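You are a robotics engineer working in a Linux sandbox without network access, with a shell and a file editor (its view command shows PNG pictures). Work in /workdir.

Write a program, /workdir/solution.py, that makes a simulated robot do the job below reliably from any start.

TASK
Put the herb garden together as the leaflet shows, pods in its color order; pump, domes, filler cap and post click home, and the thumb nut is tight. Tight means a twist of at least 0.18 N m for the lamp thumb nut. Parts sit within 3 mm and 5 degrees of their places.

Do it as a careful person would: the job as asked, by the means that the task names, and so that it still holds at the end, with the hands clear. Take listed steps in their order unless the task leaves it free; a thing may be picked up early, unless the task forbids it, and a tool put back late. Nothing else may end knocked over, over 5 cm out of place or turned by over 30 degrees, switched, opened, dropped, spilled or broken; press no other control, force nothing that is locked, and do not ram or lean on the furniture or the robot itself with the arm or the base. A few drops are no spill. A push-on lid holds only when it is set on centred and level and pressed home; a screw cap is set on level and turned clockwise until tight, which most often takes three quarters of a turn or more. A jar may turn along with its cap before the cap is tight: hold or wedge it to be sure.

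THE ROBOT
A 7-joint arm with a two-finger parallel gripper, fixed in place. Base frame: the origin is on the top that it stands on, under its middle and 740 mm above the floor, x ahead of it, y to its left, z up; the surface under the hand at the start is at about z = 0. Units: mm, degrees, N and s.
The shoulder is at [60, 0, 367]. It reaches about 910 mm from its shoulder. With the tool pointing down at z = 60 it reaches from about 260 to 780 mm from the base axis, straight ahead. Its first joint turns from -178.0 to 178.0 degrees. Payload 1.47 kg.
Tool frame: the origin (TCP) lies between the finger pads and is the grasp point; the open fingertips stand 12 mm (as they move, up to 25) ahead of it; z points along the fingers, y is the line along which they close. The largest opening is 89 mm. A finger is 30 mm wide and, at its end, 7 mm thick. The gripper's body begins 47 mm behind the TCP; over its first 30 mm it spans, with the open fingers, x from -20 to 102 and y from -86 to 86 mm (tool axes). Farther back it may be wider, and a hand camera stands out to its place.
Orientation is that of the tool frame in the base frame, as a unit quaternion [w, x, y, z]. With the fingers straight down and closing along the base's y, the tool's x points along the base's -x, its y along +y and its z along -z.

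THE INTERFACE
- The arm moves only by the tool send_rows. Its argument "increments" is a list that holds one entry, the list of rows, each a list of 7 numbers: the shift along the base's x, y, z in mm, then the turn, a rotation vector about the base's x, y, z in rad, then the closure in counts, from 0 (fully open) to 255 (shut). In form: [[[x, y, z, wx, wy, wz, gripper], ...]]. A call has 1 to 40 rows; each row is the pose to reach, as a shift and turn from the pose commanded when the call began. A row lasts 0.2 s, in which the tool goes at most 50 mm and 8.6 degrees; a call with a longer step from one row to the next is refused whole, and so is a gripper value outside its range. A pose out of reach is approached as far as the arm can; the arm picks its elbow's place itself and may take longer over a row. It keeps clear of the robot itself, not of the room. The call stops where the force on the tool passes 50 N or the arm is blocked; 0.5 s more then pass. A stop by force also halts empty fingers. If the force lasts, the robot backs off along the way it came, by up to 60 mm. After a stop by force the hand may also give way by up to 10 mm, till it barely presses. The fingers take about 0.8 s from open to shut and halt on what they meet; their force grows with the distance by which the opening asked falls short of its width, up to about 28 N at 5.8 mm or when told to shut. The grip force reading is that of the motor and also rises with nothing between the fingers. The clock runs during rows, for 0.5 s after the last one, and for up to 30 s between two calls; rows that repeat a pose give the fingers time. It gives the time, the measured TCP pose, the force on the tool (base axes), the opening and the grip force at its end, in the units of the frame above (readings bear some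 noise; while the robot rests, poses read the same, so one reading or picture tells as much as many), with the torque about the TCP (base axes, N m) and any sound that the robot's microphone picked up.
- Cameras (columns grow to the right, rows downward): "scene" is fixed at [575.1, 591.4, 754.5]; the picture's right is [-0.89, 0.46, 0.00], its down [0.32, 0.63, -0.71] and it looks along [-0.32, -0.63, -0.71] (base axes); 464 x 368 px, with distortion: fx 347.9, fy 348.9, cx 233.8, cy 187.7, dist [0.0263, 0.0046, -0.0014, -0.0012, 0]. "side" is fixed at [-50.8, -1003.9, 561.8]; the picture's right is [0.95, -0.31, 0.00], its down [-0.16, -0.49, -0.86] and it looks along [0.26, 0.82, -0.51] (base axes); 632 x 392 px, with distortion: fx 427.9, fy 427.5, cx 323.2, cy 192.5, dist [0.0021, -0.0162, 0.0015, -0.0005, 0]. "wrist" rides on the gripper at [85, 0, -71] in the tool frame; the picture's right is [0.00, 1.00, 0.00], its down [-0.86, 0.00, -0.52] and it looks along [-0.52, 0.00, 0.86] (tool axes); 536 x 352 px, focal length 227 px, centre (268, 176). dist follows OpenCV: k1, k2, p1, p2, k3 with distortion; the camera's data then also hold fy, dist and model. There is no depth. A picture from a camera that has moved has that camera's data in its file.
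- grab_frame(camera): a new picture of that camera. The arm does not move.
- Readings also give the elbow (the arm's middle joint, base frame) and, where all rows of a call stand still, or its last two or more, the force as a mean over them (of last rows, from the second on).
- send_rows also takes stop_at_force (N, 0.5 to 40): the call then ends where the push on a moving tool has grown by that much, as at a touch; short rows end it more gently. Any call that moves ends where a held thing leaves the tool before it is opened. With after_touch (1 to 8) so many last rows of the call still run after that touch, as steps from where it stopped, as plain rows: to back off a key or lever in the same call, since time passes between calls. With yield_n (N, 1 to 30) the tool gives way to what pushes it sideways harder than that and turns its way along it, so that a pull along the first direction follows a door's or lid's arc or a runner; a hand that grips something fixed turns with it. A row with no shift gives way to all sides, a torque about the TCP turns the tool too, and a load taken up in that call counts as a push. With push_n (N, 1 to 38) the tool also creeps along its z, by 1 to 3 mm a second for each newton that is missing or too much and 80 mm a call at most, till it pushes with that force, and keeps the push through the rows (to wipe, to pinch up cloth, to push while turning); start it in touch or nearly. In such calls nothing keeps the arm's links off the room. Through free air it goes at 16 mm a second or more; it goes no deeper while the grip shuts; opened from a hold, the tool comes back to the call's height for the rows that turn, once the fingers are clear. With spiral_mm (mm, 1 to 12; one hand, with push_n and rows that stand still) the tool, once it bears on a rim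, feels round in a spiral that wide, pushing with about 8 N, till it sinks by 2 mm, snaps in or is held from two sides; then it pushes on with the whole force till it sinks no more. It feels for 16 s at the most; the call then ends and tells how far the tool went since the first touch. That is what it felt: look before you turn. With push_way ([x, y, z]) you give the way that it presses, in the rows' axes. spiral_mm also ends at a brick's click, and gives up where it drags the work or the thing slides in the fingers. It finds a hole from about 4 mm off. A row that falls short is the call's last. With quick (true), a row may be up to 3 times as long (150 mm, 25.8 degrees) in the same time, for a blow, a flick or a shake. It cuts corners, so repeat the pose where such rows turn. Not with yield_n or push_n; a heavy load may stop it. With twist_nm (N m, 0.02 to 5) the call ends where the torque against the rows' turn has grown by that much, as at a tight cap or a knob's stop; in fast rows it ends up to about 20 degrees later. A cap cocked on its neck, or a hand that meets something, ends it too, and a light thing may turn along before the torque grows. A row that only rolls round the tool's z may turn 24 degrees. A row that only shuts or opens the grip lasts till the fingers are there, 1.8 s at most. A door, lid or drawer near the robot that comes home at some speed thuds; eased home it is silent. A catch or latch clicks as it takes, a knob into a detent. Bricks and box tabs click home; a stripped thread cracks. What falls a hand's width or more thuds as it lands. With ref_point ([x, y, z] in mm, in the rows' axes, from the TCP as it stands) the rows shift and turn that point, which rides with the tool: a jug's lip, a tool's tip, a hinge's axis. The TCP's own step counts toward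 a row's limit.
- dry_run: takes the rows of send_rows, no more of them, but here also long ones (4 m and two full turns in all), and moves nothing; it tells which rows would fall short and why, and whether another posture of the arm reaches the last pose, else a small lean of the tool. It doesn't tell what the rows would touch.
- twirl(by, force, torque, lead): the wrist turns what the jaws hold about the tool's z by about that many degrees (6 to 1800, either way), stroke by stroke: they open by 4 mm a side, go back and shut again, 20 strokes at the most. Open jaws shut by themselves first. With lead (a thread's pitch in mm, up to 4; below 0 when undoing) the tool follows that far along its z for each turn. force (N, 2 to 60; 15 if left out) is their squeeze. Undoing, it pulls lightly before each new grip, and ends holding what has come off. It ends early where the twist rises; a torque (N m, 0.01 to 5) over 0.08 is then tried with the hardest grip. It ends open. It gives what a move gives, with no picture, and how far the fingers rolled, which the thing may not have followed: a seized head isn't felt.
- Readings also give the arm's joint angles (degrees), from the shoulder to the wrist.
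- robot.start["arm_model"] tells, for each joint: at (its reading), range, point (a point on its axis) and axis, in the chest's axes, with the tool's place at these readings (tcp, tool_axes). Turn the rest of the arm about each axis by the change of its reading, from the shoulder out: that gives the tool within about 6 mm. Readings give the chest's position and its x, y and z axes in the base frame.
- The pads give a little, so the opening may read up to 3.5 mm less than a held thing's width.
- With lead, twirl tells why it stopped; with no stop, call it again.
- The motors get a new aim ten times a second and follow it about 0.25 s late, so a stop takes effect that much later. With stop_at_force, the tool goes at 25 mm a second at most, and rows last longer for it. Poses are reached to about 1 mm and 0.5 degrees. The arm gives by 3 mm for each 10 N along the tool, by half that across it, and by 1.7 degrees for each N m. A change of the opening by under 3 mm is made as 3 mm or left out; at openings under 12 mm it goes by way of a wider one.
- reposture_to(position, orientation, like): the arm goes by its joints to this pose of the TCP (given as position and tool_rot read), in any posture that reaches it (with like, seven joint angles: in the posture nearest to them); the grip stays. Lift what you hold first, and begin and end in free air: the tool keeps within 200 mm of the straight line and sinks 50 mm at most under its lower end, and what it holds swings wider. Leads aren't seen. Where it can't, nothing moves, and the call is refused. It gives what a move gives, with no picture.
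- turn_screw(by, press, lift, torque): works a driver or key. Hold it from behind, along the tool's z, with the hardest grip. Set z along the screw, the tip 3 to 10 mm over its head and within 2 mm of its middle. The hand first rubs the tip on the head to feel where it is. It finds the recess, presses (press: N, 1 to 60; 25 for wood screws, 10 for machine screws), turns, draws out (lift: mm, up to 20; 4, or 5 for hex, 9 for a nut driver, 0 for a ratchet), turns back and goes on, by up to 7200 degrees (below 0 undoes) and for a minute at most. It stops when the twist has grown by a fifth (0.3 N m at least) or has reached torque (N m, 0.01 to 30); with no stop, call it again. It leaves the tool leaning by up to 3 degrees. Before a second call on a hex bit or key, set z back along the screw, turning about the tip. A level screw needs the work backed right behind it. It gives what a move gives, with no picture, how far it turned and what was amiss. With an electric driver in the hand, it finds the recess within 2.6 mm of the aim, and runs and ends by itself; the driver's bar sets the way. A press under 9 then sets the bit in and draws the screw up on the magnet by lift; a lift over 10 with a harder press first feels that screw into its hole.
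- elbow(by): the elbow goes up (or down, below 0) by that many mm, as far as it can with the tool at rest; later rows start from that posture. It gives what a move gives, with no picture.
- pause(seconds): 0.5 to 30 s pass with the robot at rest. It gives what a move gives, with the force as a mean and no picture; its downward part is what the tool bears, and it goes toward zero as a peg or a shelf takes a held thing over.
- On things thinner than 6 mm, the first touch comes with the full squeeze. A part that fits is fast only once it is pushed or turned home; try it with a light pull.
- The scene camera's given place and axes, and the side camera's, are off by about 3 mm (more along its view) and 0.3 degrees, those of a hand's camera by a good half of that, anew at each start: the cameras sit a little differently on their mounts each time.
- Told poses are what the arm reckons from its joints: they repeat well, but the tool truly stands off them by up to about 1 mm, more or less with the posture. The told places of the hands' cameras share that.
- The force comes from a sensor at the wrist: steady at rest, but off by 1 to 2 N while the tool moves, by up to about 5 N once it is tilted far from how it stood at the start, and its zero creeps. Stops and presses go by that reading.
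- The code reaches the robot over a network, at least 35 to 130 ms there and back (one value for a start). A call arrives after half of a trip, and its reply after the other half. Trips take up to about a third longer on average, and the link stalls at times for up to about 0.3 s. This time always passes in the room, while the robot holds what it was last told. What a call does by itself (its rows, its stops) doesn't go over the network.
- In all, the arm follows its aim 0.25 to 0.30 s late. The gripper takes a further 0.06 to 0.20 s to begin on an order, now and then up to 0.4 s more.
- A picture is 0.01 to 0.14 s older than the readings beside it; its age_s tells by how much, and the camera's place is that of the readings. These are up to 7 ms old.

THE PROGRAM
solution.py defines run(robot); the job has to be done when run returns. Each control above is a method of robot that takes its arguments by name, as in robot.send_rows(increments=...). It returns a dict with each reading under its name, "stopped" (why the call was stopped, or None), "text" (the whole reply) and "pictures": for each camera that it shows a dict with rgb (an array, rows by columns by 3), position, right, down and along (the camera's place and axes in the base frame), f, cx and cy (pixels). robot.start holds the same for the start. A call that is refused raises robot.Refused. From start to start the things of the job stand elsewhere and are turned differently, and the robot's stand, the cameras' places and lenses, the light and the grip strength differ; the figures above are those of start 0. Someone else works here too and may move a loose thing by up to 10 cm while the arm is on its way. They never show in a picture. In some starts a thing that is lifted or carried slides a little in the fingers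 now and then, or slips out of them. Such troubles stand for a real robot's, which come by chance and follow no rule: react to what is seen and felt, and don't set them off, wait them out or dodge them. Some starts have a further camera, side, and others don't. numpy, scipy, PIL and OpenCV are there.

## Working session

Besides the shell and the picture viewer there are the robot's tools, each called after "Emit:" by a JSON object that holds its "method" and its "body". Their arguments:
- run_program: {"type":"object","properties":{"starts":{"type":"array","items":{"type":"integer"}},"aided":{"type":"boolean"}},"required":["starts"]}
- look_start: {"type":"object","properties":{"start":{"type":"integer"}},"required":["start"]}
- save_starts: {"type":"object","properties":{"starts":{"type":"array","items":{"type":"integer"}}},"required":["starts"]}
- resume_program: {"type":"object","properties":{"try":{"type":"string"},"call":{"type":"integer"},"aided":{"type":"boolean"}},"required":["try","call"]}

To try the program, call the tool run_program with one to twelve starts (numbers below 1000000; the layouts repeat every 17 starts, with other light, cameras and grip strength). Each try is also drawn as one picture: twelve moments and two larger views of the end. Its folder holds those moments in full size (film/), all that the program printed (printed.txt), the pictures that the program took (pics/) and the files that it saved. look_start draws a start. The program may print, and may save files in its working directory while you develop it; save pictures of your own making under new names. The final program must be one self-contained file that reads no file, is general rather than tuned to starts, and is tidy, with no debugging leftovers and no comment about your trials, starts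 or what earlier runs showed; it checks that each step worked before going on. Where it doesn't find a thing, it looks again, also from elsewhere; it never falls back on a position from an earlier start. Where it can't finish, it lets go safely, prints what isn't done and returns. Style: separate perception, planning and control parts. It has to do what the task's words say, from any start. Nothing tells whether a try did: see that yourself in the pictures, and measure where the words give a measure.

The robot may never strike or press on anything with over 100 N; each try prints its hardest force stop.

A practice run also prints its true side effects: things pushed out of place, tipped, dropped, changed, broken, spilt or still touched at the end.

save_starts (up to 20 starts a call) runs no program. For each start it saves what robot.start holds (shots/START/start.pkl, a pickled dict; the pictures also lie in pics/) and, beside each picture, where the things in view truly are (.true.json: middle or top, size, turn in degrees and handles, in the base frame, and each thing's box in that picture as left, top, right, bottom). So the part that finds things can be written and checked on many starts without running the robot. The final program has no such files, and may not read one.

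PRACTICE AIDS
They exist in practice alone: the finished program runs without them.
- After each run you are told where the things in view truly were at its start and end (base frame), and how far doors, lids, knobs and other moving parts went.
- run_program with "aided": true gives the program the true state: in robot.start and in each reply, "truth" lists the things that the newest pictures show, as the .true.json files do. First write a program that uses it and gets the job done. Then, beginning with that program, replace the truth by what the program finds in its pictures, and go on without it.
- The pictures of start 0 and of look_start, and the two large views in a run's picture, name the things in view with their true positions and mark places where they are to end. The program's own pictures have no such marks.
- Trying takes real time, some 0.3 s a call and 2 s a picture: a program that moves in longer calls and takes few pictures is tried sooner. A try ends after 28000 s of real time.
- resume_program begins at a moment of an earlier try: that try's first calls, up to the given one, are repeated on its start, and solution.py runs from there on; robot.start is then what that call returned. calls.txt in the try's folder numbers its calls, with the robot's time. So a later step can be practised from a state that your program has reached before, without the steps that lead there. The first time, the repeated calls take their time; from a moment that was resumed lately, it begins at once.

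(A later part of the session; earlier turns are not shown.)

```bash
cd /workdir && cat src/c_perc.py
```

```text
# =============================================================================
# 2. Perception
# =============================================================================

# Each paint's range of hue (None: neutral), saturation and brightness.
PAINTS = {
    "white": (None, (-1, 0.17), (0.36, 2)),
    "grey": (None, (-1, 0.19), (0.11, 0.58)),
    "dark": (None, (-1, 0.24), (0.05, 0.42)),
    "black": (None, (-1, 0.42), (-1, 0.21)),
    "metal": (None, (-1, 0.28), (0.15, 2)),
    "brown": (None, (-1, 2), (-1, 0.27)),
    "hole": (None, (-1, 2), (-1, 0.3)),
    "wood": ((24, 43), (0.3, 0.78), (0.1, 2)),
    "sky": ((160, 228), (0.05, 0.42), (0.36, 2)),
    "blue": ((205, 240), (0.45, 2), (0.12, 2)),
    "teal": ((155, 196), (0.3, 2), (0.12, 2)),
    "green": ((95, 148), (0.33, 2), (0.15, 2)),
    "purple": ((252, 310), (0.27, 2), (0.15, 2)),
    "yellow": ((43, 66), (0.58, 2), (0.25, 2)),
    "red": ((-14, 14), (0.42, 2), (0.2, 2)),
    "orange": ((14, 31), (0.63, 2), (0.25, 2)),
}
WOOD_TINT = np.array([1.29, 1.0, 0.64])


def within(values, low, high, softness):
    """1 well inside a range, 0 well outside of it."""
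    return np.clip(np.minimum(values - low, high - values) / (2 * softness) + 0.5, 0, 1)


def paint_map(rgb, paint):
    """How well each pixel of a picture (values 0 to 1) fits a paint."""
    if paint == "print":    # white with fine lines all over it
        paper = paint_map(rgb, "white")
        lines = cv2.morphologyEx(rgb[..., 1], cv2.MORPH_BLACKHAT, np.ones((5, 5), np.uint8)) > 0.06
        inked = cv2.GaussianBlur(np.float32(lines) * cv2.dilate(paper, np.ones((5, 5), np.uint8)), (0, 0), 14)
        return np.minimum(inked / 0.05, 1) * np.minimum(2 * cv2.GaussianBlur(paper, (0, 0), 4), 1)
    hue, saturation, value = cv2.split(cv2.cvtColor(rgb, cv2.COLOR_RGB2HSV))
    saturation = saturation * value / (value + 0.03)
    hues, saturations, values = PAINTS[paint]
    if hues is None:    # shade is bluish, so a cool tint counts for less
        fit, saturation = 1.0, saturation * (1 - 0.55 * within(hue, 150, 260, 15))
    else:
        half = (hues[1] - hues[0]) / 2
        fit = within(wrap(hue - hues[0] - half), -half, half, 3)
    return fit * within(saturation, *saturations, 0.04) * within(value, *values, 0.04)


class Mount:
    """What is learnt about the hand camera: how it sits against what it is told to, and its colour balance."""

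    def __init__(self):
        self.error = np.zeros(6)
        self.balance = np.ones(3, np.float32)

    def balance_on_wood(self, pictures):
        """Takes the colour cast out, by the wooden top that fills much of the pictures."""
        pixels = np.vstack([np.asarray(picture["rgb"], np.float32)[::4, ::4].reshape(-1, 3) for picture in pictures])
        hue, saturation, value = cv2.cvtColor(pixels[None], cv2.COLOR_RGB2HSV)[0].T
        wood = pixels[(hue > 15) & (hue < 50) & (saturation > 0.35) & (value > 50)]
        if len(wood) > 500:
            self.balance = np.clip(WOOD_TINT / np.median(wood / wood[:, 1:2], axis=0), 0.8, 1.25).astype(np.float32)


class View:
    """One picture of the hand camera, with the gripper as it stood."""

    def __init__(self, picture, tool, opening, mount):
        axes = np.c_[picture["right"], picture["down"], picture["along"]]
        self.told = pose(picture["position"], Rotation.from_matrix(axes).as_matrix())
        self.focal, self.centre = picture["f"], np.array([picture["cx"], picture["cy"]]) - 0.5
        self.rgb = np.minimum(np.asarray(picture["rgb"], np.float32) / 255 * mount.balance, 1)
        self.lab = cv2.GaussianBlur(cv2.cvtColor(self.rgb, cv2.COLOR_RGB2Lab), (0, 0), 0.6)
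        self.size = np.array(self.rgb.shape[1::-1])
        self.tool, self.mount = tool, mount
        self.open = self._open_pixels(opening)
        self.maps = {}

    @property
    def camera(self):
        return self.told @ nudge(self.mount.error)

    @property
    def eye(self):
        return self.camera[:3, 3]

    def _open_pixels(self, opening):
        """Mask of the pixels that the gripper doesn't cover."""
        width, height = self.size
        columns, rows = np.meshgrid(np.arange(0, width, 2) + 0.5, np.arange(0, height, 2) + 0.5)
        rays = np.c_[(np.c_[columns.ravel(), rows.ravel()] - self.centre) / self.focal, np.ones(rows.size)]
        camera = inverse(self.tool) @ self.camera
        covered = gripper_kind(round(opening)).shape.hides(carry(camera, 400 * rays), carry(camera, 25 * rays), 1.0)
        mask = cv2.resize((~covered).reshape(rows.shape).astype(np.uint8), (width, height), None, 0, 0, 0)
        mask[:2] = mask[-16:] = mask[:, :2] = mask[:, -2:] = 0
        return mask.astype(bool)

    def project(self, points):
        camera = self.camera
        local = (np.asarray(points) - camera[:3, 3]) @ camera[:3, :3]
        return self.focal * local[..., :2] / np.maximum(local[..., 2:], 1e-3) + self.centre

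    def index(self, points):
        """Row and column of the pixels that show the points; those outside fall on the masked border."""
        pixels = np.clip(self.project(points) + 0.5, 0, self.size - 1).astype(np.int32)
        return pixels[..., 1], pixels[..., 0]

    def shows(self, points):
        return self.open[self.index(points)]

    def fit_of(self, paints):
        """How well each pixel fits any of the paints; 0 where the gripper is."""
        if paints not in self.maps:
            self.maps[paints] = np.max([paint_map(self.rgb, paint) for paint in paints], axis=0) * self.open
        return self.maps[paints]

    def sample(self, image, pixels):
        pixels = pixels.astype(np.float32)
        return cv2.remap(image, pixels[..., 0], pixels[..., 1], cv2.INTER_CUBIC, borderMode=cv2.BORDER_REPLICATE)


# ---- Measuring a pose by edges ----------------------------------------------

def hidden_by(things, target, points, eye):
    """Which of the points on a target some of the things hide from the eye."""
    hidden = np.zeros(len(points), bool)
    way = target.middle - eye
    for thing in things:
        nearest = eye + np.clip((thing.middle - eye) @ way / (way @ way), 0, 1) * way
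        if np.linalg.norm(thing.middle - nearest) < thing.kind.radius + target.kind.radius:
            hidden |= thing.hides(points, eye, -0.3 if thing is target else 0.3)
    return hidden


class Edges:
    """A thing's edge points as one view should show them, and the picture's edges near each."""

    def __init__(self, view, thing, others, on_gripper=False):
        camera = view.camera
        eye = camera[:3, 3]
        points, tangents = thing.kind.shape.outline(carry(inverse(thing.pose), eye))
        points, tangents = carry(thing.pose, points), tangents @ thing.pose[:3, :3].T
        depth = (points - eye) @ camera[:3, 2]
        along = view.project(points + tangents) - view.project(points)
        keep = (depth > 30) & (np.linalg.norm(along, axis=1) * depth > 0.25 * view.focal)
        keep &= view.shows(points) | on_gripper
        keep[keep] = ~hidden_by([thing, *(other for other in others if other is not thing)], thing, points[keep], eye)
        self.view, self.points = view, points[keep]
        self.pixels, self.along = view.project(self.points), unit(along[keep])
        self.normals = np.c_[-self.along[:, 1], self.along[:, 0]]
        local = np.c_[view.focal * self.normals, -(self.normals * (self.pixels - view.centre)).sum(axis=1)]
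        self.slopes = (local / depth[keep, None]) @ camera[:3, :3].T

    def gains(self, frame):
        """Pixels that each point moves across its edge for each mm and degree along and about a frame's axes."""
        moments = np.cross(self.points - frame[:3, 3], self.slopes)
        return np.c_[self.slopes @ frame[:3, :3], np.radians(moments @ frame[:3, :3])]

    def marks(self, reach):
        """Offsets (pixels) and strengths (0 to 1) of the picture's edges across each point."""
        steps = np.arange(-reach - 1, reach + 1.1, 0.5)
        if not len(self.points):
            return np.zeros((2, 0, len(steps) - 4))
        line = self.pixels[:, None] + steps[:, None] * self.normals[:, None]
        left, middle, right = (self.view.sample(self.view.lab, line + s * self.along[:, None]) for s in (-1, 0, 1))
        mean = (left + middle + right) / 3
        across = np.linalg.norm(mean[:, 2:] - mean[:, :-2], axis=2)
        along = np.linalg.norm(right - left, axis=2)[:, 2:-2] / 2
        before, here, after = across[:, :-2], across[:, 1:-1] + 1e-6, across[:, 2:]
        offsets = steps[2:-2] + 0.25 * np.clip((after - before) / np.maximum(2 * here - before - after, 1e-6), -1, 1)
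        strongest = cv2.dilate(here, np.ones((1, 11), np.uint8))
        strength = here ** 2 / (here ** 2 + 2.0 ** 2) * np.clip(1 - (along / here) ** 2, 0, 1)
        strength *= np.minimum(2.5 * here / strongest, 1) ** 2
        return offsets, strength * ((here >= after) & (here > before))


def nearest_marks(edges, width):
    """Offset and weight of the picture's edge that each point belongs to."""
    offsets, strengths = (np.vstack(part) for part in zip(*(e.marks(3) for e in edges)))
    weights = strengths * np.exp(-0.5 * (offsets / width) ** 2)
    best = np.arange(len(weights)), weights.argmax(axis=1)
    return offsets[best], weights[best]


def best_shift(edges, frame, doubt):
    """Tries a grid of motions within the doubt; gives the one that lies best on edges and the grid's steps."""
    gains = np.vstack([e.gains(frame) for e in edges])
    gain = np.sqrt((gains ** 2).mean(axis=0)) * 1.5
    counts = np.minimum(np.floor(gain * doubt / 0.8), 8).astype(int)
    counts[np.argsort(gain * doubt)[:3]] = 0
    steps = doubt / np.maximum(counts, 1)
    grid = np.array(list(itertools.product(*(np.arange(-n, n + 1) for n in counts)))) * steps
    moves = grid @ gains.T
    reach = int(min(np.abs(moves).max() + 2, 40))
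    width = max(0.7, 0.5 * (gain * steps * (counts > 0)).max())
    strengths = np.vstack([e.marks(reach)[1] for e in edges])
    spread = np.zeros_like(strengths)
    for shift in range(-int(5 * width), int(5 * width) + 1):
        spread = np.maximum(spread, np.roll(strengths, shift, axis=1) * np.exp(-0.5 * (shift / 2 / width) ** 2))
    columns = np.clip(np.round(2 * (moves + reach)), 0, spread.shape[1] - 1).astype(int)
    scores = spread[np.arange(len(gains)), columns].mean(axis=1)
    scores -= 0.02 * ((grid / np.maximum(doubt, 1e-9)) ** 2).sum(axis=1)
    return grid[scores.argmax()], np.where(counts > 0, steps, doubt), width


class Fit:
    """How a model lies on the pictures: the share of its edge points that met an edge, their number, and
    how far (mm) the frame's origin may be off."""

    def __init__(self, support=0.0, count=0, spread=np.inf):
        self.support, self.count, self.spread = support, count, spread


def align(things, views, others, frame, doubt):
    """Moves a rigid group of things onto the pictures' edges.

    doubt tells how far (mm, degrees) the group may be off along and about the frame's axes.
    """
    doubt, moved = np.array(doubt, float), np.zeros(6)
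    starts = [thing.pose for thing in things]

    def edges_after(motion):
        for thing, start in zip(things, starts):
            thing.pose = frame @ nudge(motion) @ inverse(frame) @ start
        return [Edges(view, thing, [*things, *others]) for view in views for thing in things]

    left, width = doubt, np.inf
    for _ in range(3):
        edges = edges_after(moved)
        if sum(len(e.points) for e in edges) < 8:
            return Fit()
        if width > 0.7:
            shift, left, width = best_shift(edges, frame @ pose(moved[:3]), left)
            moved = moved + shift
    stiffness = np.diag((0.6 / np.maximum(doubt, 1e-4)) ** 2)
    for width in (1.2, 0.8, 0.6):
        edges = edges_after(moved)
        if sum(len(e.points) for e in edges) < 8:
            return Fit()
        gains = np.vstack([e.gains(frame @ pose(moved[:3])) for e in edges])
        offsets, weights = nearest_marks(edges, width)
        normal = gains.T @ (gains * weights[:, None]) + stiffness
        moved = moved + np.linalg.solve(normal, gains.T @ (weights * offsets) - stiffness @ moved)
    edges_after(moved)
    return Fit(weights.mean(), len(weights), 0.5 * np.sqrt(np.linalg.eigvalsh(np.linalg.inv(normal)[:3, :3]).max()))


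def level_frame(thing):
    return pose(thing.middle)


def level_doubt(thing, shift, degrees):
    """Doubt about a thing that rests on something level; a standing round one has no turn to find."""
    spins = thing.kind.period == 0 and abs(thing.pose[2, 2]) > 0.9
    return shift, shift, 0, 0, 0, 0 if spins else degrees


def calibrate(mount, things, views, others):
    """Finds the camera's mounting error from the open fingers and from things that many views show."""
    prior = np.r_[0.2 / np.array([2, 2, 2.5, 0.25, 0.25, 0.25]), np.full(3 * len(things), 0.02)]
    for width, finger_width in ((2.5, 0), (1.5, 0), (1.0, 0), (0.7, 0), (0.7, 2), (0.6, 1.2), (0.6, 0.8), (0.6, 0.6)):
        sights = [(Edges(view, thing, others), width, number) for number, thing in enumerate(things) for view in views]
        if finger_width:
            sights += [(Edges(view, Thing(OPEN_FINGERS, view.tool), [], True), finger_width, None) for view in views[::2]]
        normal, pull = np.diag(prior ** 2), -prior ** 2 * np.r_[mount.error, np.zeros(3 * len(things))]
        for edges, reach, number in sights:
            gains = np.zeros((len(edges.points), len(prior)))
            gains[:, :6] = -edges.gains(edges.view.camera)
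            if number is not None:
                gains[:, 6 + 3 * number:9 + 3 * number] = edges.gains(level_frame(things[number]))[:, (0, 1, 5)]
            offsets, weights = nearest_marks([edges], reach)
            normal, pull = normal + gains.T @ (gains * weights[:, None]), pull + gains.T @ (weights * offsets)
        step = np.linalg.solve(normal, pull)
        mount.error = mount.error + step[:6]
        for thing, (x, y, yaw) in zip(things, step[6:].reshape(-1, 3)):
            frame = level_frame(thing)
            thing.pose = frame @ upright(x, y, 0, yaw) @ inverse(frame) @ thing.pose


# ---- Finding things by their paint ------------------------------------------

def painted_part(kind):
    """The kind with its painted solids only."""
    shape = Shape()
    shape.boxes = [box for box in kind.shape.boxes if box[-1]]
    shape.cones = [cone for cone in kind.shape.cones if cone[-1]]
    return Kind(kind.name, shape)


class Template:
    """A kind at rest, with its middle over the origin: spots that show its paints, and spots round it that don't."""

    def __init__(self, kind, rest):
        painted, rng = painted_part(kind), np.random.default_rng(0)
        middle = carry(rest, painted.middle)
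        self.kind, self.rest = kind, shifted(rest, (-middle[0], -middle[1], 0))
        self.middle, self.radius = np.array([0, 0, middle[2]]), painted.radius
        self.period = kind.period if abs(rest[2, 2]) > 0.99 else 360
        thing = Thing(painted, self.rest)
        points, paints = painted.shape.skin(np.clip(self.radius / 16, 2.5, 9))
        keep = np.ones(len(points), bool)
        for x, y, radius, _ in kind.shape.bores:
            keep &= np.hypot(points[:, 0] - x, points[:, 1] - y) > radius + 2
        points, paints = carry(self.rest, points[keep]), paints[keep]
        nudges = 1.2 * np.array([(1, 0, 0), (-1, 0, 0), (0, 1, 0), (0, -1, 0)])
        on_top = ~thing.hides(points, 1e5 * UP) & np.all([self._over(thing, points + n) for n in nudges], axis=0)

        def some(spots, count):
            return spots[rng.permutation(len(spots))[:count]]

        tops = [paint for paint in sorted(set(paints[on_top])) if (paints[on_top] == paint).sum() > 1]
        self.paints = tuple(sorted(set(paints)))
        self.groups = [((paint,), some(points[on_top & (paints == paint)], 30), 0.55 / len(tops)) for paint in tops]
        self.groups.append((self.paints, some(self.middle + 0.9 * (points - self.middle), 40), 0.45))
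        margin = max(9, self.radius / 8)
        around = points[rng.integers(len(points), size=3000)] + rng.uniform(-margin, margin, (3000, 3)) * (1, 1, 0)
        around = around[(thing.distance(around) > 0.4 * margin) & ~self._over(thing, around)]
        slants = [turn("z", heading) @ (250, 0, 500) for heading in range(0, 360, 45)]
        backed = np.sum([thing.hides(around - slant, around + slant) for slant in slants], axis=0)
        around = around[backed <= np.median(backed)]
        self.groups.append((tuple(tops), some(around, 50), -0.6))
        if kind.shape.bores:
            mouths = carry(self.rest, [(x, y, z) for x, y, _, z in kind.shape.bores])
            rims = [(x, y, z) + (radius + 3) * turn("z", heading)[:, 0]
                    for x, y, radius, z in kind.shape.bores for heading in range(0, 360, 60)]
            self.groups += [(tuple(tops), mouths, -0.25), (tuple(tops), carry(self.rest, rims), 0.25)]
        self.width = float(np.ptp(points[:, :2], axis=0).min())

    @staticmethod
    def _over(thing, points):
        """Which points lie over or under the thing."""
        return thing.hides(points * (1, 1, 0) - 5 * UP, 1e5 * UP, 0.0)

    def pose_at(self, place, yaw):
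        return pose(place, turn("z", yaw)) @ self.rest

    def sights(self, places, views, others):
        """For each view: the places at which it may show the thing, and how much it counts there."""
        result, middles = [], places + self.middle
        for view in views:
            eye = view.eye
            if self.radius > 60:
                near = unit(middles - eye) @ view.camera[:3, 2] > 0.5
            else:
                near = view.shows(middles)
                for thing in others:
                    near[near] = ~thing.hides(middles[near], eye)
            if near.any():
                result.append((view, near, (300 / np.linalg.norm(middles[near] - eye, axis=1)) ** 3))
        return result

    def match(self, places, yaw, sights, groups=None):
        """How well the views' colours fit the thing at each of the places; about 0.8 for a true one."""
        score = np.zeros(len(places))
        for paints, spots, share in groups or self.groups:
            fitting, shown = np.full(len(places), 0.005 if share < 0 else 0.0), np.full(len(places), 0.01)
            for view, near, weight in sights:
                index = view.index(places[near, None] + spots @ turn("z", yaw).T)
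                fitting[near] += weight * view.fit_of(paints)[index].mean(axis=1)
                shown[near] += weight * view.open[index].mean(axis=1)
            score += share * fitting / shown
        return score

    def proposals(self, views, others, places, step, count):
        """The best matches among a grid of places, as (match, pose)."""
        core = self.middle + 0.2 * self.width * np.array([(1, 0, 0), (-1, 0, 0), (0, 1, 0), (0, -1, 0), (0, 0, 0)])
        places = places[self.match(places, 0, self.sights(places, views, []), [(self.paints, core, 1.0)]) > 0.25]
        sights = self.sights(places, views, others)
        turn_step = float(np.clip(np.degrees(1.6 * step / self.radius), 6, 20))
        yaws = np.arange(0, self.period or 1, turn_step)
        matches = np.array([self.match(places, yaw, sights) for yaw in yaws])
        found = []
        while matches.size and len(found) < count and matches.max() > 0.2:
            row, column = np.unravel_index(matches.argmax(), matches.shape)
            found.append(self._sharpen(places[column], yaws[row], step, turn_step, views, others))
            close = np.linalg.norm(places - places[column], axis=1) < 0.6 * self.width
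            matches[np.ix_(np.abs(wrap(yaws - yaws[row], self.period or 360)) < 40, close)] = 0
        return found

    def _sharpen(self, place, yaw, step, turn_step, views, others):
        shifts = np.linspace(-step, step, 5)
        places = place + np.array([(x, y, 0) for x in shifts for y in shifts])
        sights = self.sights(places, views, others)
        yaws = yaw + np.linspace(-turn_step, turn_step, 5) if self.period else [0.0]
        matches = np.array([self.match(places, one, sights) for one in yaws])
        row, column = np.unravel_index(matches.argmax(), matches.shape)
        return matches.max(), self.pose_at(places[column], yaws[row])


@functools.lru_cache(maxsize=None)
def template_of(kind, rest=0):
    return Template(kind, kind.rests[rest])


class Sighting:
    """A thing that the pictures may show, and how good the evidence is."""

    def __init__(self, thing, match, fit):
        self.thing, self.match, self.fit = thing, match, fit
        self.score = match + fit.support


def grid_of(centre, radius, step):
    """Level grid of places round a centre."""
    line = span(-radius, radius, step)
    grid = np.stack(np.meshgrid(line, line, [0.0]), axis=-1).reshape(-1, 3)
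    return centre + grid[np.hypot(grid[:, 0], grid[:, 1]) <= radius]


def views_of(thing, views):
    return [view for view in views if view.shows(carry(thing.pose, thing.kind.skin[::7])).any()]


def search(template, views, others, centre, radius, count=3, allowed=None):
    """Sightings of a kind at rest within a radius of a centre, best first."""
    step = float(np.clip(template.width / 8, 3.5, 16))
    places = grid_of(np.asarray(centre, float), radius, step)
    if allowed is not None:
        places = places[allowed(places)]
    sightings = []
    for match, frame in template.proposals(views, others, places, step, count):
        thing = Thing(template.kind, frame)
        doubt = level_doubt(thing, max(1.5 * step, template.radius / 5), 8)
        sightings.append(Sighting(thing, match, align([thing], views_of(thing, views), others, level_frame(thing), doubt)))
    return sorted(sightings, key=lambda sighting: -sighting.score)
```

```bash
cd /workdir && cat src/c_scene.py src/d_kin.py src/f_ctrl.py
```

```text
# ---- The whole scene --------------------------------------------------------

def table_outline(views):
    """Corners of the wooden top that the views show."""
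    step, line = 10.0, np.arange(-1100.0, 1100.0, 10.0)
    places = np.stack(np.meshgrid(line, line, [0.0]), axis=-1)[:, :, 0]
    wood, seen = np.zeros((2, len(line), len(line)))
    for view in views:
        index = view.index(places)
        wood += view.fit_of(("wood",))[index]
        seen += view.open[index]
    mask = cv2.morphologyEx((wood > 0.5 * seen).astype(np.uint8), cv2.MORPH_OPEN, np.ones((5, 5), np.uint8))
    patches = cv2.findContours(mask, cv2.RETR_EXTERNAL, cv2.CHAIN_APPROX_SIMPLE)[0]
    if not patches:
        return None
    largest = max(map(cv2.contourArea, patches))
    outline = np.vstack([patch for patch in patches if cv2.contourArea(patch) > 0.25 * largest])
    return cv2.boxPoints(cv2.minAreaRect(outline)) * step + line[0]


def sides_of(corners):
    """Middle, inward normal and length of each side of a convex outline."""
    for a, b in zip(corners, np.roll(corners, 1, axis=0)):
        normal = unit(np.array([a[1] - b[1], b[0] - a[0]]))
        yield (a + b) / 2, normal * np.sign((corners.mean(axis=0) - a) @ normal), np.linalg.norm(b - a)


class Scene:
    """What is known of the table: the fixtures, the loose parts, and the parts that are built in."""

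    def __init__(self, outline):
        self.outline = outline
        self.top, self.stand = Thing(TABLE, np.eye(4)), Thing(STAND, np.eye(4))
        long_sides = sorted(sides_of(outline), key=lambda side: -side[2])[:2]
        middle, normal, _ = max(long_sides, key=lambda side: -side[0] @ side[1])
        wall = Thing(WALL, upright(*(middle + 5 * normal), 0, np.degrees(np.arctan2(normal[0], -normal[1]))))
        self.fixtures, self.loose, self.built = [self.top, self.stand, wall], [], []

    @property
    def things(self):
        return self.fixtures + self.loose + self.built

    @property
    def blinds(self):
        """The things that may hide others."""
        return [thing for thing in self.things if thing.kind not in (TABLE, WALL)]

    def all_of(self, kind):
        return [thing for thing in self.things if thing.kind is kind]

    def first(self, kind):
        return next(iter(self.all_of(kind)), None)

    def lacking(self, kinds=tuple(KIT)):
        return [kind for kind in kinds if len(self.all_of(kind)) < KIT[kind]]

    def add(self, thing):
        if thing.kind is TANK:
            self.built.insert(0, thing)
        else:
            (self.loose if thing.kind.bands else self.fixtures).append(thing)
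        if thing.kind is LEAFLET:
            self.fixtures.append(Thing(LEAFLET_PROP, thing.pose @ inverse(LEAFLET.rests[0])))

    def on_table(self, places, margin=0.0):
        """Which places lie inside the table's outline by at least the margin."""
        return np.all([(places[:, :2] - middle) @ normal > margin for middle, normal, _ in sides_of(self.outline)], axis=0)

    def vacant(self, places, margin=3.0):
        """Which places on the table no known thing stands on."""
        free = self.on_table(places, 5)
        for thing in self.blinds:
            if thing.kind not in (RACK, HOLDER, POST, GAUGE):
                near = free & (np.linalg.norm(places[:, :2] - thing.middle[:2], axis=1) < thing.kind.radius + margin)
                free[near] = thing.distance(places[near] + 8 * UP) > margin
        return free


def credible(sighting):
    return sighting.match > 0.5 and sighting.fit.support > 0.3 and sighting.score > 1.08


def clash(a, b):
    """Whether two sightings claim the same room."""
    return any(other.distance(carry(one.pose, one.kind.skin)).min() < -2 for one, other in ((a, b), (b, a)))


def gather(scene, kinds, views, centre=(0, 0, 0), radius=1000.0):
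    """Looks for what the scene lacks of some kinds, and adds the most credible sightings."""
    sightings = []
    for kind in scene.lacking(kinds):
        wanted = KIT[kind] - len(scene.all_of(kind))
        sightings += search(template_of(kind), views, scene.blinds, centre, radius, wanted + 3, scene.vacant)
    added = []
    for sighting in sorted(filter(credible, sightings), key=lambda sighting: -sighting.score):
        if scene.lacking([sighting.thing.kind]) and not any(clash(sighting.thing, thing) for thing in added):
            added.append(sighting.thing)
            scene.add(sighting.thing)
    return sightings


def best_of(kind, frames, views, others):
    """The one of some rough poses at which a kind lies best on the pictures' edges, with its support."""
    things = [Thing(kind, frame) for frame in frames]
    fits = [align([one], views_of(one, views), others, level_frame(one), level_doubt(one, 4, 5)) for one in things]
    return max(((fit.support, thing) for fit, thing in zip(fits, things)), key=lambda pair: pair[0], default=(0, None))


def find_rack(scene, views):
    """Finds the rack, which is as wooden as the table, by its row of dark holes."""
    holes = [sighting.thing.pose[:2, 3] for sighting in
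             search(template_of(RACK_HOLE), views, scene.blinds, (0, 0, 0), 1000, 14, scene.vacant) if sighting.score > 1]
    frames, pitch = [], RACK_PLACES[1] - RACK_PLACES[0]
    for a, b in itertools.combinations(holes, 2):
        if abs(np.linalg.norm(b - a) - pitch) < 4:
            heading = np.degrees(np.arctan2(*(b - a)[::-1]))
            frames += [upright(*a, 0, heading) @ upright(-x, 0) for x in RACK_PLACES[:3]]
    support, rack = best_of(RACK, frames, views, scene.blinds)
    if support > 0.3:
        scene.add(rack)


def find_holder(scene, views, centre=(0, 0, 0), radius=1000.0):
    """Finds the gauge by its orange top, the post by its shiny top nearby, and the holder under the two."""
    best, found, post = 1.3, (), template_of(POST)
    headings = np.arange(0, 360, 3.0)
    for gauge in search(template_of(GAUGE), views, scene.blinds, centre, radius, 4, scene.vacant)[:2]:
        frames = [upright(*gauge.thing.pose[:2, 3], 0, heading) @ upright(-GAUGE_FROM_POST, 0) for heading in headings]
        places = np.array([frame[:3, 3] for frame in frames])
        matches = post.match(places, 0, post.sights(places, views, scene.blinds))
        frame = frames[matches.argmax()]
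        group = [Thing(HOLDER, frame), Thing(POST, raised(frame, HOLDER_FLOOR)), gauge.thing]
        fit = align(group, views, scene.blinds, gauge.thing.pose, (1, 1, 0, 0, 0, 6))
        if gauge.score + matches.max() + fit.support > best:
            best, found = gauge.score + matches.max() + fit.support, group
    for thing in found:
        scene.add(thing)
    return best


def rest_on_rack(scene, part, views):
    """A part that stands in one of the rack's holes stands on the rack's floor."""
    for rack in scene.all_of(RACK):
        if part.pose[2, 3] < 1 and lean_of(part.pose) < 5 and rack.distance(part.pose[None, :3, 3] + 15 * UP)[0] < 0:
            part.pose = raised(part.pose, RACK_FLOOR)
            align([part], views_of(part, views), scene.blinds, level_frame(part), level_doubt(part, 5, 0))


def read_order(views, leaflet):
    """The pods' colours from left to right as the leaflet draws them, or None if they can't be made out."""
    shifts = grid_of(np.zeros(3), 7, 1.0)
    spots = carry(leaflet.pose, shifts[:, None, None] + LEAFLET_PODS[:, None] + grid_of(np.zeros(3), 2, 1.0))
    best, order = 0.45, None
    for view in views:
        index = view.index(spots)
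        fits = {colour: view.fit_of((colour,))[index].mean(axis=2) for colour in POD_COLOURS}
        for colours in itertools.permutations(POD_COLOURS):
            each = np.array([fits[colour][:, place] for place, colour in enumerate(colours)])
            score = (0.5 * each.mean(axis=0) + 0.5 * np.sort(each, axis=0)[1]).max()
            if score > best:
                best, order = score, colours
    return order


# =============================================================================
# 3. Planning
# =============================================================================

# ---- The arm ----------------------------------------------------------------

SHOULDER = np.array([60.0, 0.0, 367.0])
UPPER_ARM, ELBOW_OFFSET = 293.0, 52.5
FOREARM, FOREARM_OFFSET = 342.5, 77.5
WRIST_OFFSET, WRIST_TO_TCP = 76.0, 247.0

# The joint ranges that plans keep to, and how near to their ends a joint begins to strain.
JOINT_LOW = np.array([-170.0, -100, -100, 42, -120, 10, -165])
JOINT_HIGH = np.array([170.0, 110, 100, 175, 120, 165, 165])
JOINT_EASE = np.array([20.0, 20, 30, 20, 40, 20, 35])


def dot(a, b):
    return (a * b).sum(axis=-1)


def tool_pose(place, yaw, tilt=0.0):
    """The tool pointing down with its camera looking along the yaw; a tilt swings the fingers that way."""
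    return pose(place, turn("z", yaw) @ turn("y", 180 - tilt))


def forward(joints):
    """Frames of the upper arm, forearm, wrist and tool for seven joint angles."""
    q = joints
    upper = pose(SHOULDER, turn("z", q[0]) @ turn("y", q[1]) @ turn("z", q[2]))
    fore = upper @ pose((ELBOW_OFFSET, 0, UPPER_ARM), turn("y", q[3] - 180) @ turn("x", 180))
    wrist = fore @ pose((FOREARM_OFFSET, 0, FOREARM), turn("z", q[4]) @ turn("y", -q[5]))
    return upper, fore, wrist, wrist @ pose((WRIST_OFFSET, 0, WRIST_TO_TCP), turn("z", q[6]))


def postures(tool):
    """Elbow-up ways to reach a tool pose: joint angles, swivels and elbow places, by the roll of the last joint."""
    tool_x, tool_y, tool_z = tool[:3, :3].T
    roll = np.radians(np.arange(-165.0, 166.0, 3.0))[:, None]
    offset = np.cos(roll) * tool_x - np.sin(roll) * tool_y
    hinge = -np.sin(roll) * tool_x - np.cos(roll) * tool_y
    reach = tool[:3, 3] - WRIST_TO_TCP * tool_z - WRIST_OFFSET * offset - SHOULDER
    length = np.linalg.norm(reach, axis=1)
    line = reach / length[:, None]
    by_sine = UPPER_ARM * FOREARM_OFFSET + ELBOW_OFFSET * FOREARM
    by_cosine = UPPER_ARM * FOREARM - ELBOW_OFFSET * FOREARM_OFFSET
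    squares = UPPER_ARM ** 2 + ELBOW_OFFSET ** 2 + FOREARM ** 2 + FOREARM_OFFSET ** 2
    cosine = (squares - length ** 2) / (2 * np.hypot(by_sine, by_cosine))
    bend = np.arccos(np.clip(cosine, -1, 1)) - np.arctan2(by_sine, by_cosine)
    s, c = np.sin(bend), np.cos(bend)
    a = (UPPER_ARM + FOREARM_OFFSET * s - FOREARM * c) / length
    b = (ELBOW_OFFSET + FOREARM_OFFSET * c + FOREARM * s) / length
    top = unit(UP - line[:, 2:] * line)
    side = np.cross(line, top)
    share = np.hypot(dot(top, hinge), dot(side, hinge))
    needed = (s * b - c * a) * dot(line, hinge) / ((c * b + s * a) * np.maximum(share, 1e-9))
    middle, spread = np.arctan2(dot(side, hinge), dot(top, hinge)), np.arccos(np.clip(needed, -1, 1))
    one, other = wrap(middle + spread, 2 * np.pi), wrap(middle - spread, 2 * np.pi)
    swivel = np.where(np.abs(one) < np.abs(other), one, other)
    out = np.cos(swivel)[:, None] * top + np.sin(swivel)[:, None] * side
    upper, across = a[:, None] * line + b[:, None] * out, b[:, None] * line - a[:, None] * out
    fore, fore_across = s[:, None] * across - c[:, None] * upper, c[:, None] * across + s[:, None] * upper
    sign = np.where(dot(upper[:, :2], across[:, :2]) >= 0, 1.0, -1.0)
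    q1 = np.arctan2(sign * upper[:, 1], sign * upper[:, 0])
    q2 = sign * np.arccos(np.clip(upper[:, 2], -1, 1))
    pitch_axis = np.c_[-np.sin(q1), np.cos(q1), 0 * q1]
    q3 = np.arctan2(dot(across, pitch_axis), dot(across, np.cross(pitch_axis, upper)))
    q6 = np.arctan2(dot(offset, fore), fore @ tool_z)
    rolled = np.cos(q6)[:, None] * offset - np.sin(q6)[:, None] * tool_z
    q5 = np.arctan2(dot(rolled, np.cross(fore, fore_across)), dot(rolled, fore_across))
    joints = np.degrees(np.c_[q1, q2, q3, np.pi - bend, q5, q6, roll])
    real = (np.abs(cosine) < 1) & (np.abs(needed) < 1)
    return joints[real], np.degrees(swivel[real]), (SHOULDER + UPPER_ARM * upper + ELBOW_OFFSET * across)[real]


def squeeze(room, ease):
    """Cost of having little room: 0 with as much as the ease, 1 with none, infinite with less."""
    return np.where(room < 0, np.inf, np.maximum(1 - room / ease, 0) ** 2)


def easiest_posture(tool):
    """Strain and joint angles of the easiest way to reach a tool pose; the strain is infinite out of reach."""
    joints, swivels, elbows = postures(tool)
    if not len(joints):
        return np.inf, None
    to_elbow, to_pole = (elbows - SHOULDER)[:, :2], POLE - SHOULDER[:2]
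    nearest = np.clip(to_elbow @ to_pole / np.maximum(dot(to_elbow, to_elbow), 1), 0, 1)[:, None] * to_elbow
    strains = squeeze(np.minimum(joints - JOINT_LOW, JOINT_HIGH - joints), JOINT_EASE).sum(axis=1)
    strains += 1.5 * squeeze(np.linalg.norm(nearest - to_pole, axis=1) - 105, 60) + (swivels / 35) ** 2
    strains[np.abs(swivels) > 55] = np.inf
    return strains.min(), joints[strains.argmin()]


def arm_balls(joints):
    """Middles and radii of balls that cover the arm from the elbow to the gripper."""
    _, fore, wrist, _ = forward(joints)
    middles = np.vstack([carry(fore, [(0, 0, 0), (77, 0, 110), (77, 0, 190), (77, 0, 270)]),
                         carry(wrist, [(0, 0, 0), (76, 0, 0), (76, 0, 55)])])
    return middles, np.array([60, 48, 48, 48, 54, 50, 44])


# =============================================================================
# 4. Control
# =============================================================================

class Trouble(Exception):
    """A step went otherwise than planned; the job looks again and tries anew."""


class Dropped(Trouble):
    """The part has left the fingers."""


def counts_for(opening):
    """The gripper's closure for an opening."""
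    return float(np.interp(opening, (0, 19.6, 36.4, 88.8), (255, 200, 150, 0)))


class Arm:
    """The robot's calls, with the readings of the last one."""

    def __init__(self, robot):
        self.robot, self.mount = robot, Mount()
        self.closure = 0.0
        self.held_width = None      # the opening at which a part is held
        self.sounds = []
        self._read(robot.start)

    def _read(self, reply):
        w, x, y, z = reply["tool_rot"]
        self.tool = pose(reply["position"], Rotation.from_quat([x, y, z, w]).as_matrix())
        self.joints = np.array(reply["joint angles"])
        self.opening = reply["gripper_width"]
        self.force = np.array(reply["force"] if reply.get("mean force") is None else reply["mean force"])
        self.stopped, self.text = reply.get("stopped"), reply.get("text", "")
        if reply.get("heard"):
            self.sounds.append(str(reply["heard"]))
        if self.held_width is not None and self.opening < self.held_width - 2:
            self.held_width = None
            raise Dropped("the part has left the fingers")

    def _call(self, name, **arguments):
        try:
            reply = getattr(self.robot, name)(**arguments)
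        except self.robot.Refused as refusal:
            raise Trouble(f"the robot refused a move ({refusal})") from None
        self._read(reply)

    def heard(self, sound):
        return any(sound in heard for heard in self.sounds)

    def picture(self):
        return self.robot.grab_frame(camera="wrist")["pictures"]["wrist"], self.tool, self.opening

    def look(self):
        return View(*self.picture(), self.mount)

    def _rows(self, tools, **options):
        back = self.tool[:3, :3].T
        rows = [[*(tool[:3, 3] - self.tool[:3, 3]), *rotvec(tool[:3, :3] @ back), self.closure] for tool in tools]
        self._call("send_rows", increments=[np.array(rows).tolist()], **options)

    def follow(self, tools, **options):
        """Runs through poses, in as many calls as it takes; tells whether the last one was reached."""
        tools = list(tools)
        while tools:
            tools[:1] = between(self.tool, tools[0], 48, 8.4)
            turns = np.array([np.linalg.norm(rotvec(tool[:3, :3] @ self.tool[:3, :3].T)) for tool in tools[:40]])
            count = int(np.argmax(np.r_[turns > 2.6, True]))
            self._rows(tools[:count], **options)
            if self.stopped or not self.is_at(tools[count - 1], 6):
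                return False
            del tools[:count]
        return True

    def is_at(self, tool, tolerance):
        """Whether the tool is within the tolerance (mm, and half as many degrees) of a pose."""
        error = inverse(tool) @ self.tool
        return max(np.linalg.norm(error[:3, 3]), 2 * np.degrees(np.linalg.norm(rotvec(error[:3, :3])))) < tolerance

    def glide(self, goal, step=20.0):
        """Goes straight to a pose, a step in each row."""
        if not self.follow(between(self.tool, goal, step)):
            raise Trouble(f"a straight move fell short ({self.stopped})")

    def settle(self, goal):
        """Takes out what is left between the tool and a pose nearby."""
        for _ in range(2):
            if not self.is_at(goal, 0.35):
                self.glide(goal, 10)

    def feel(self, goal, force, step=4.0):
        """Goes straight to a pose, but stops at a touch; tells whether it got there."""
        return self.follow(between(self.tool, goal, step), stop_at_force=force)

    def shift(self, by, step=8.0):
        """Moves by an offset, whatever the tool is bearing on."""
        self._rows(between(self.tool, shifted(self.tool, by), step))

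    def push(self, force, seconds=1.6, **options):
        """Presses straight down with a force."""
        self._rows([self.tool] * round(seconds / 0.2), push_n=force, push_way=[0, 0, -1], **options)

    def swing(self, joints):
        """Goes straight by the joints to a posture; where that is refused, rows trace the tool's way."""
        goal = forward(joints)[3]
        x, y, z, w = Rotation.from_matrix(goal[:3, :3]).as_quat().tolist()
        try:
            self._read(self.robot.reposture_to(position=goal[:3, 3].tolist(), orientation=[w, x, y, z],
                                               like=joints.tolist()))
        except self.robot.Refused:
            tools = [self.tool, *(forward(angles)[3] for angles in joint_line(self.joints, joints))]
            self.follow([tool for a, b in zip(tools, tools[1:]) for tool in between(a, b, 40, 8)])
        if self.stopped or not self.is_at(goal, 8):
            raise Trouble(f"the arm fell short of its way ({self.stopped})")

    def set_jaws(self, opening):
        self.held_width = None
        closure = 0.0 if opening >= FULL_OPENING else counts_for(opening)
        if closure != self.closure:
            self.closure = closure
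            self._rows([self.tool])

    def pause(self, seconds=0.5):
        self._call("pause", seconds=seconds)

    def twirl(self, degrees, torque, lead):
        self.held_width = None
        self._call("twirl", by=degrees, torque=torque, lead=lead)
        self.closure = counts_for(self.opening)
```

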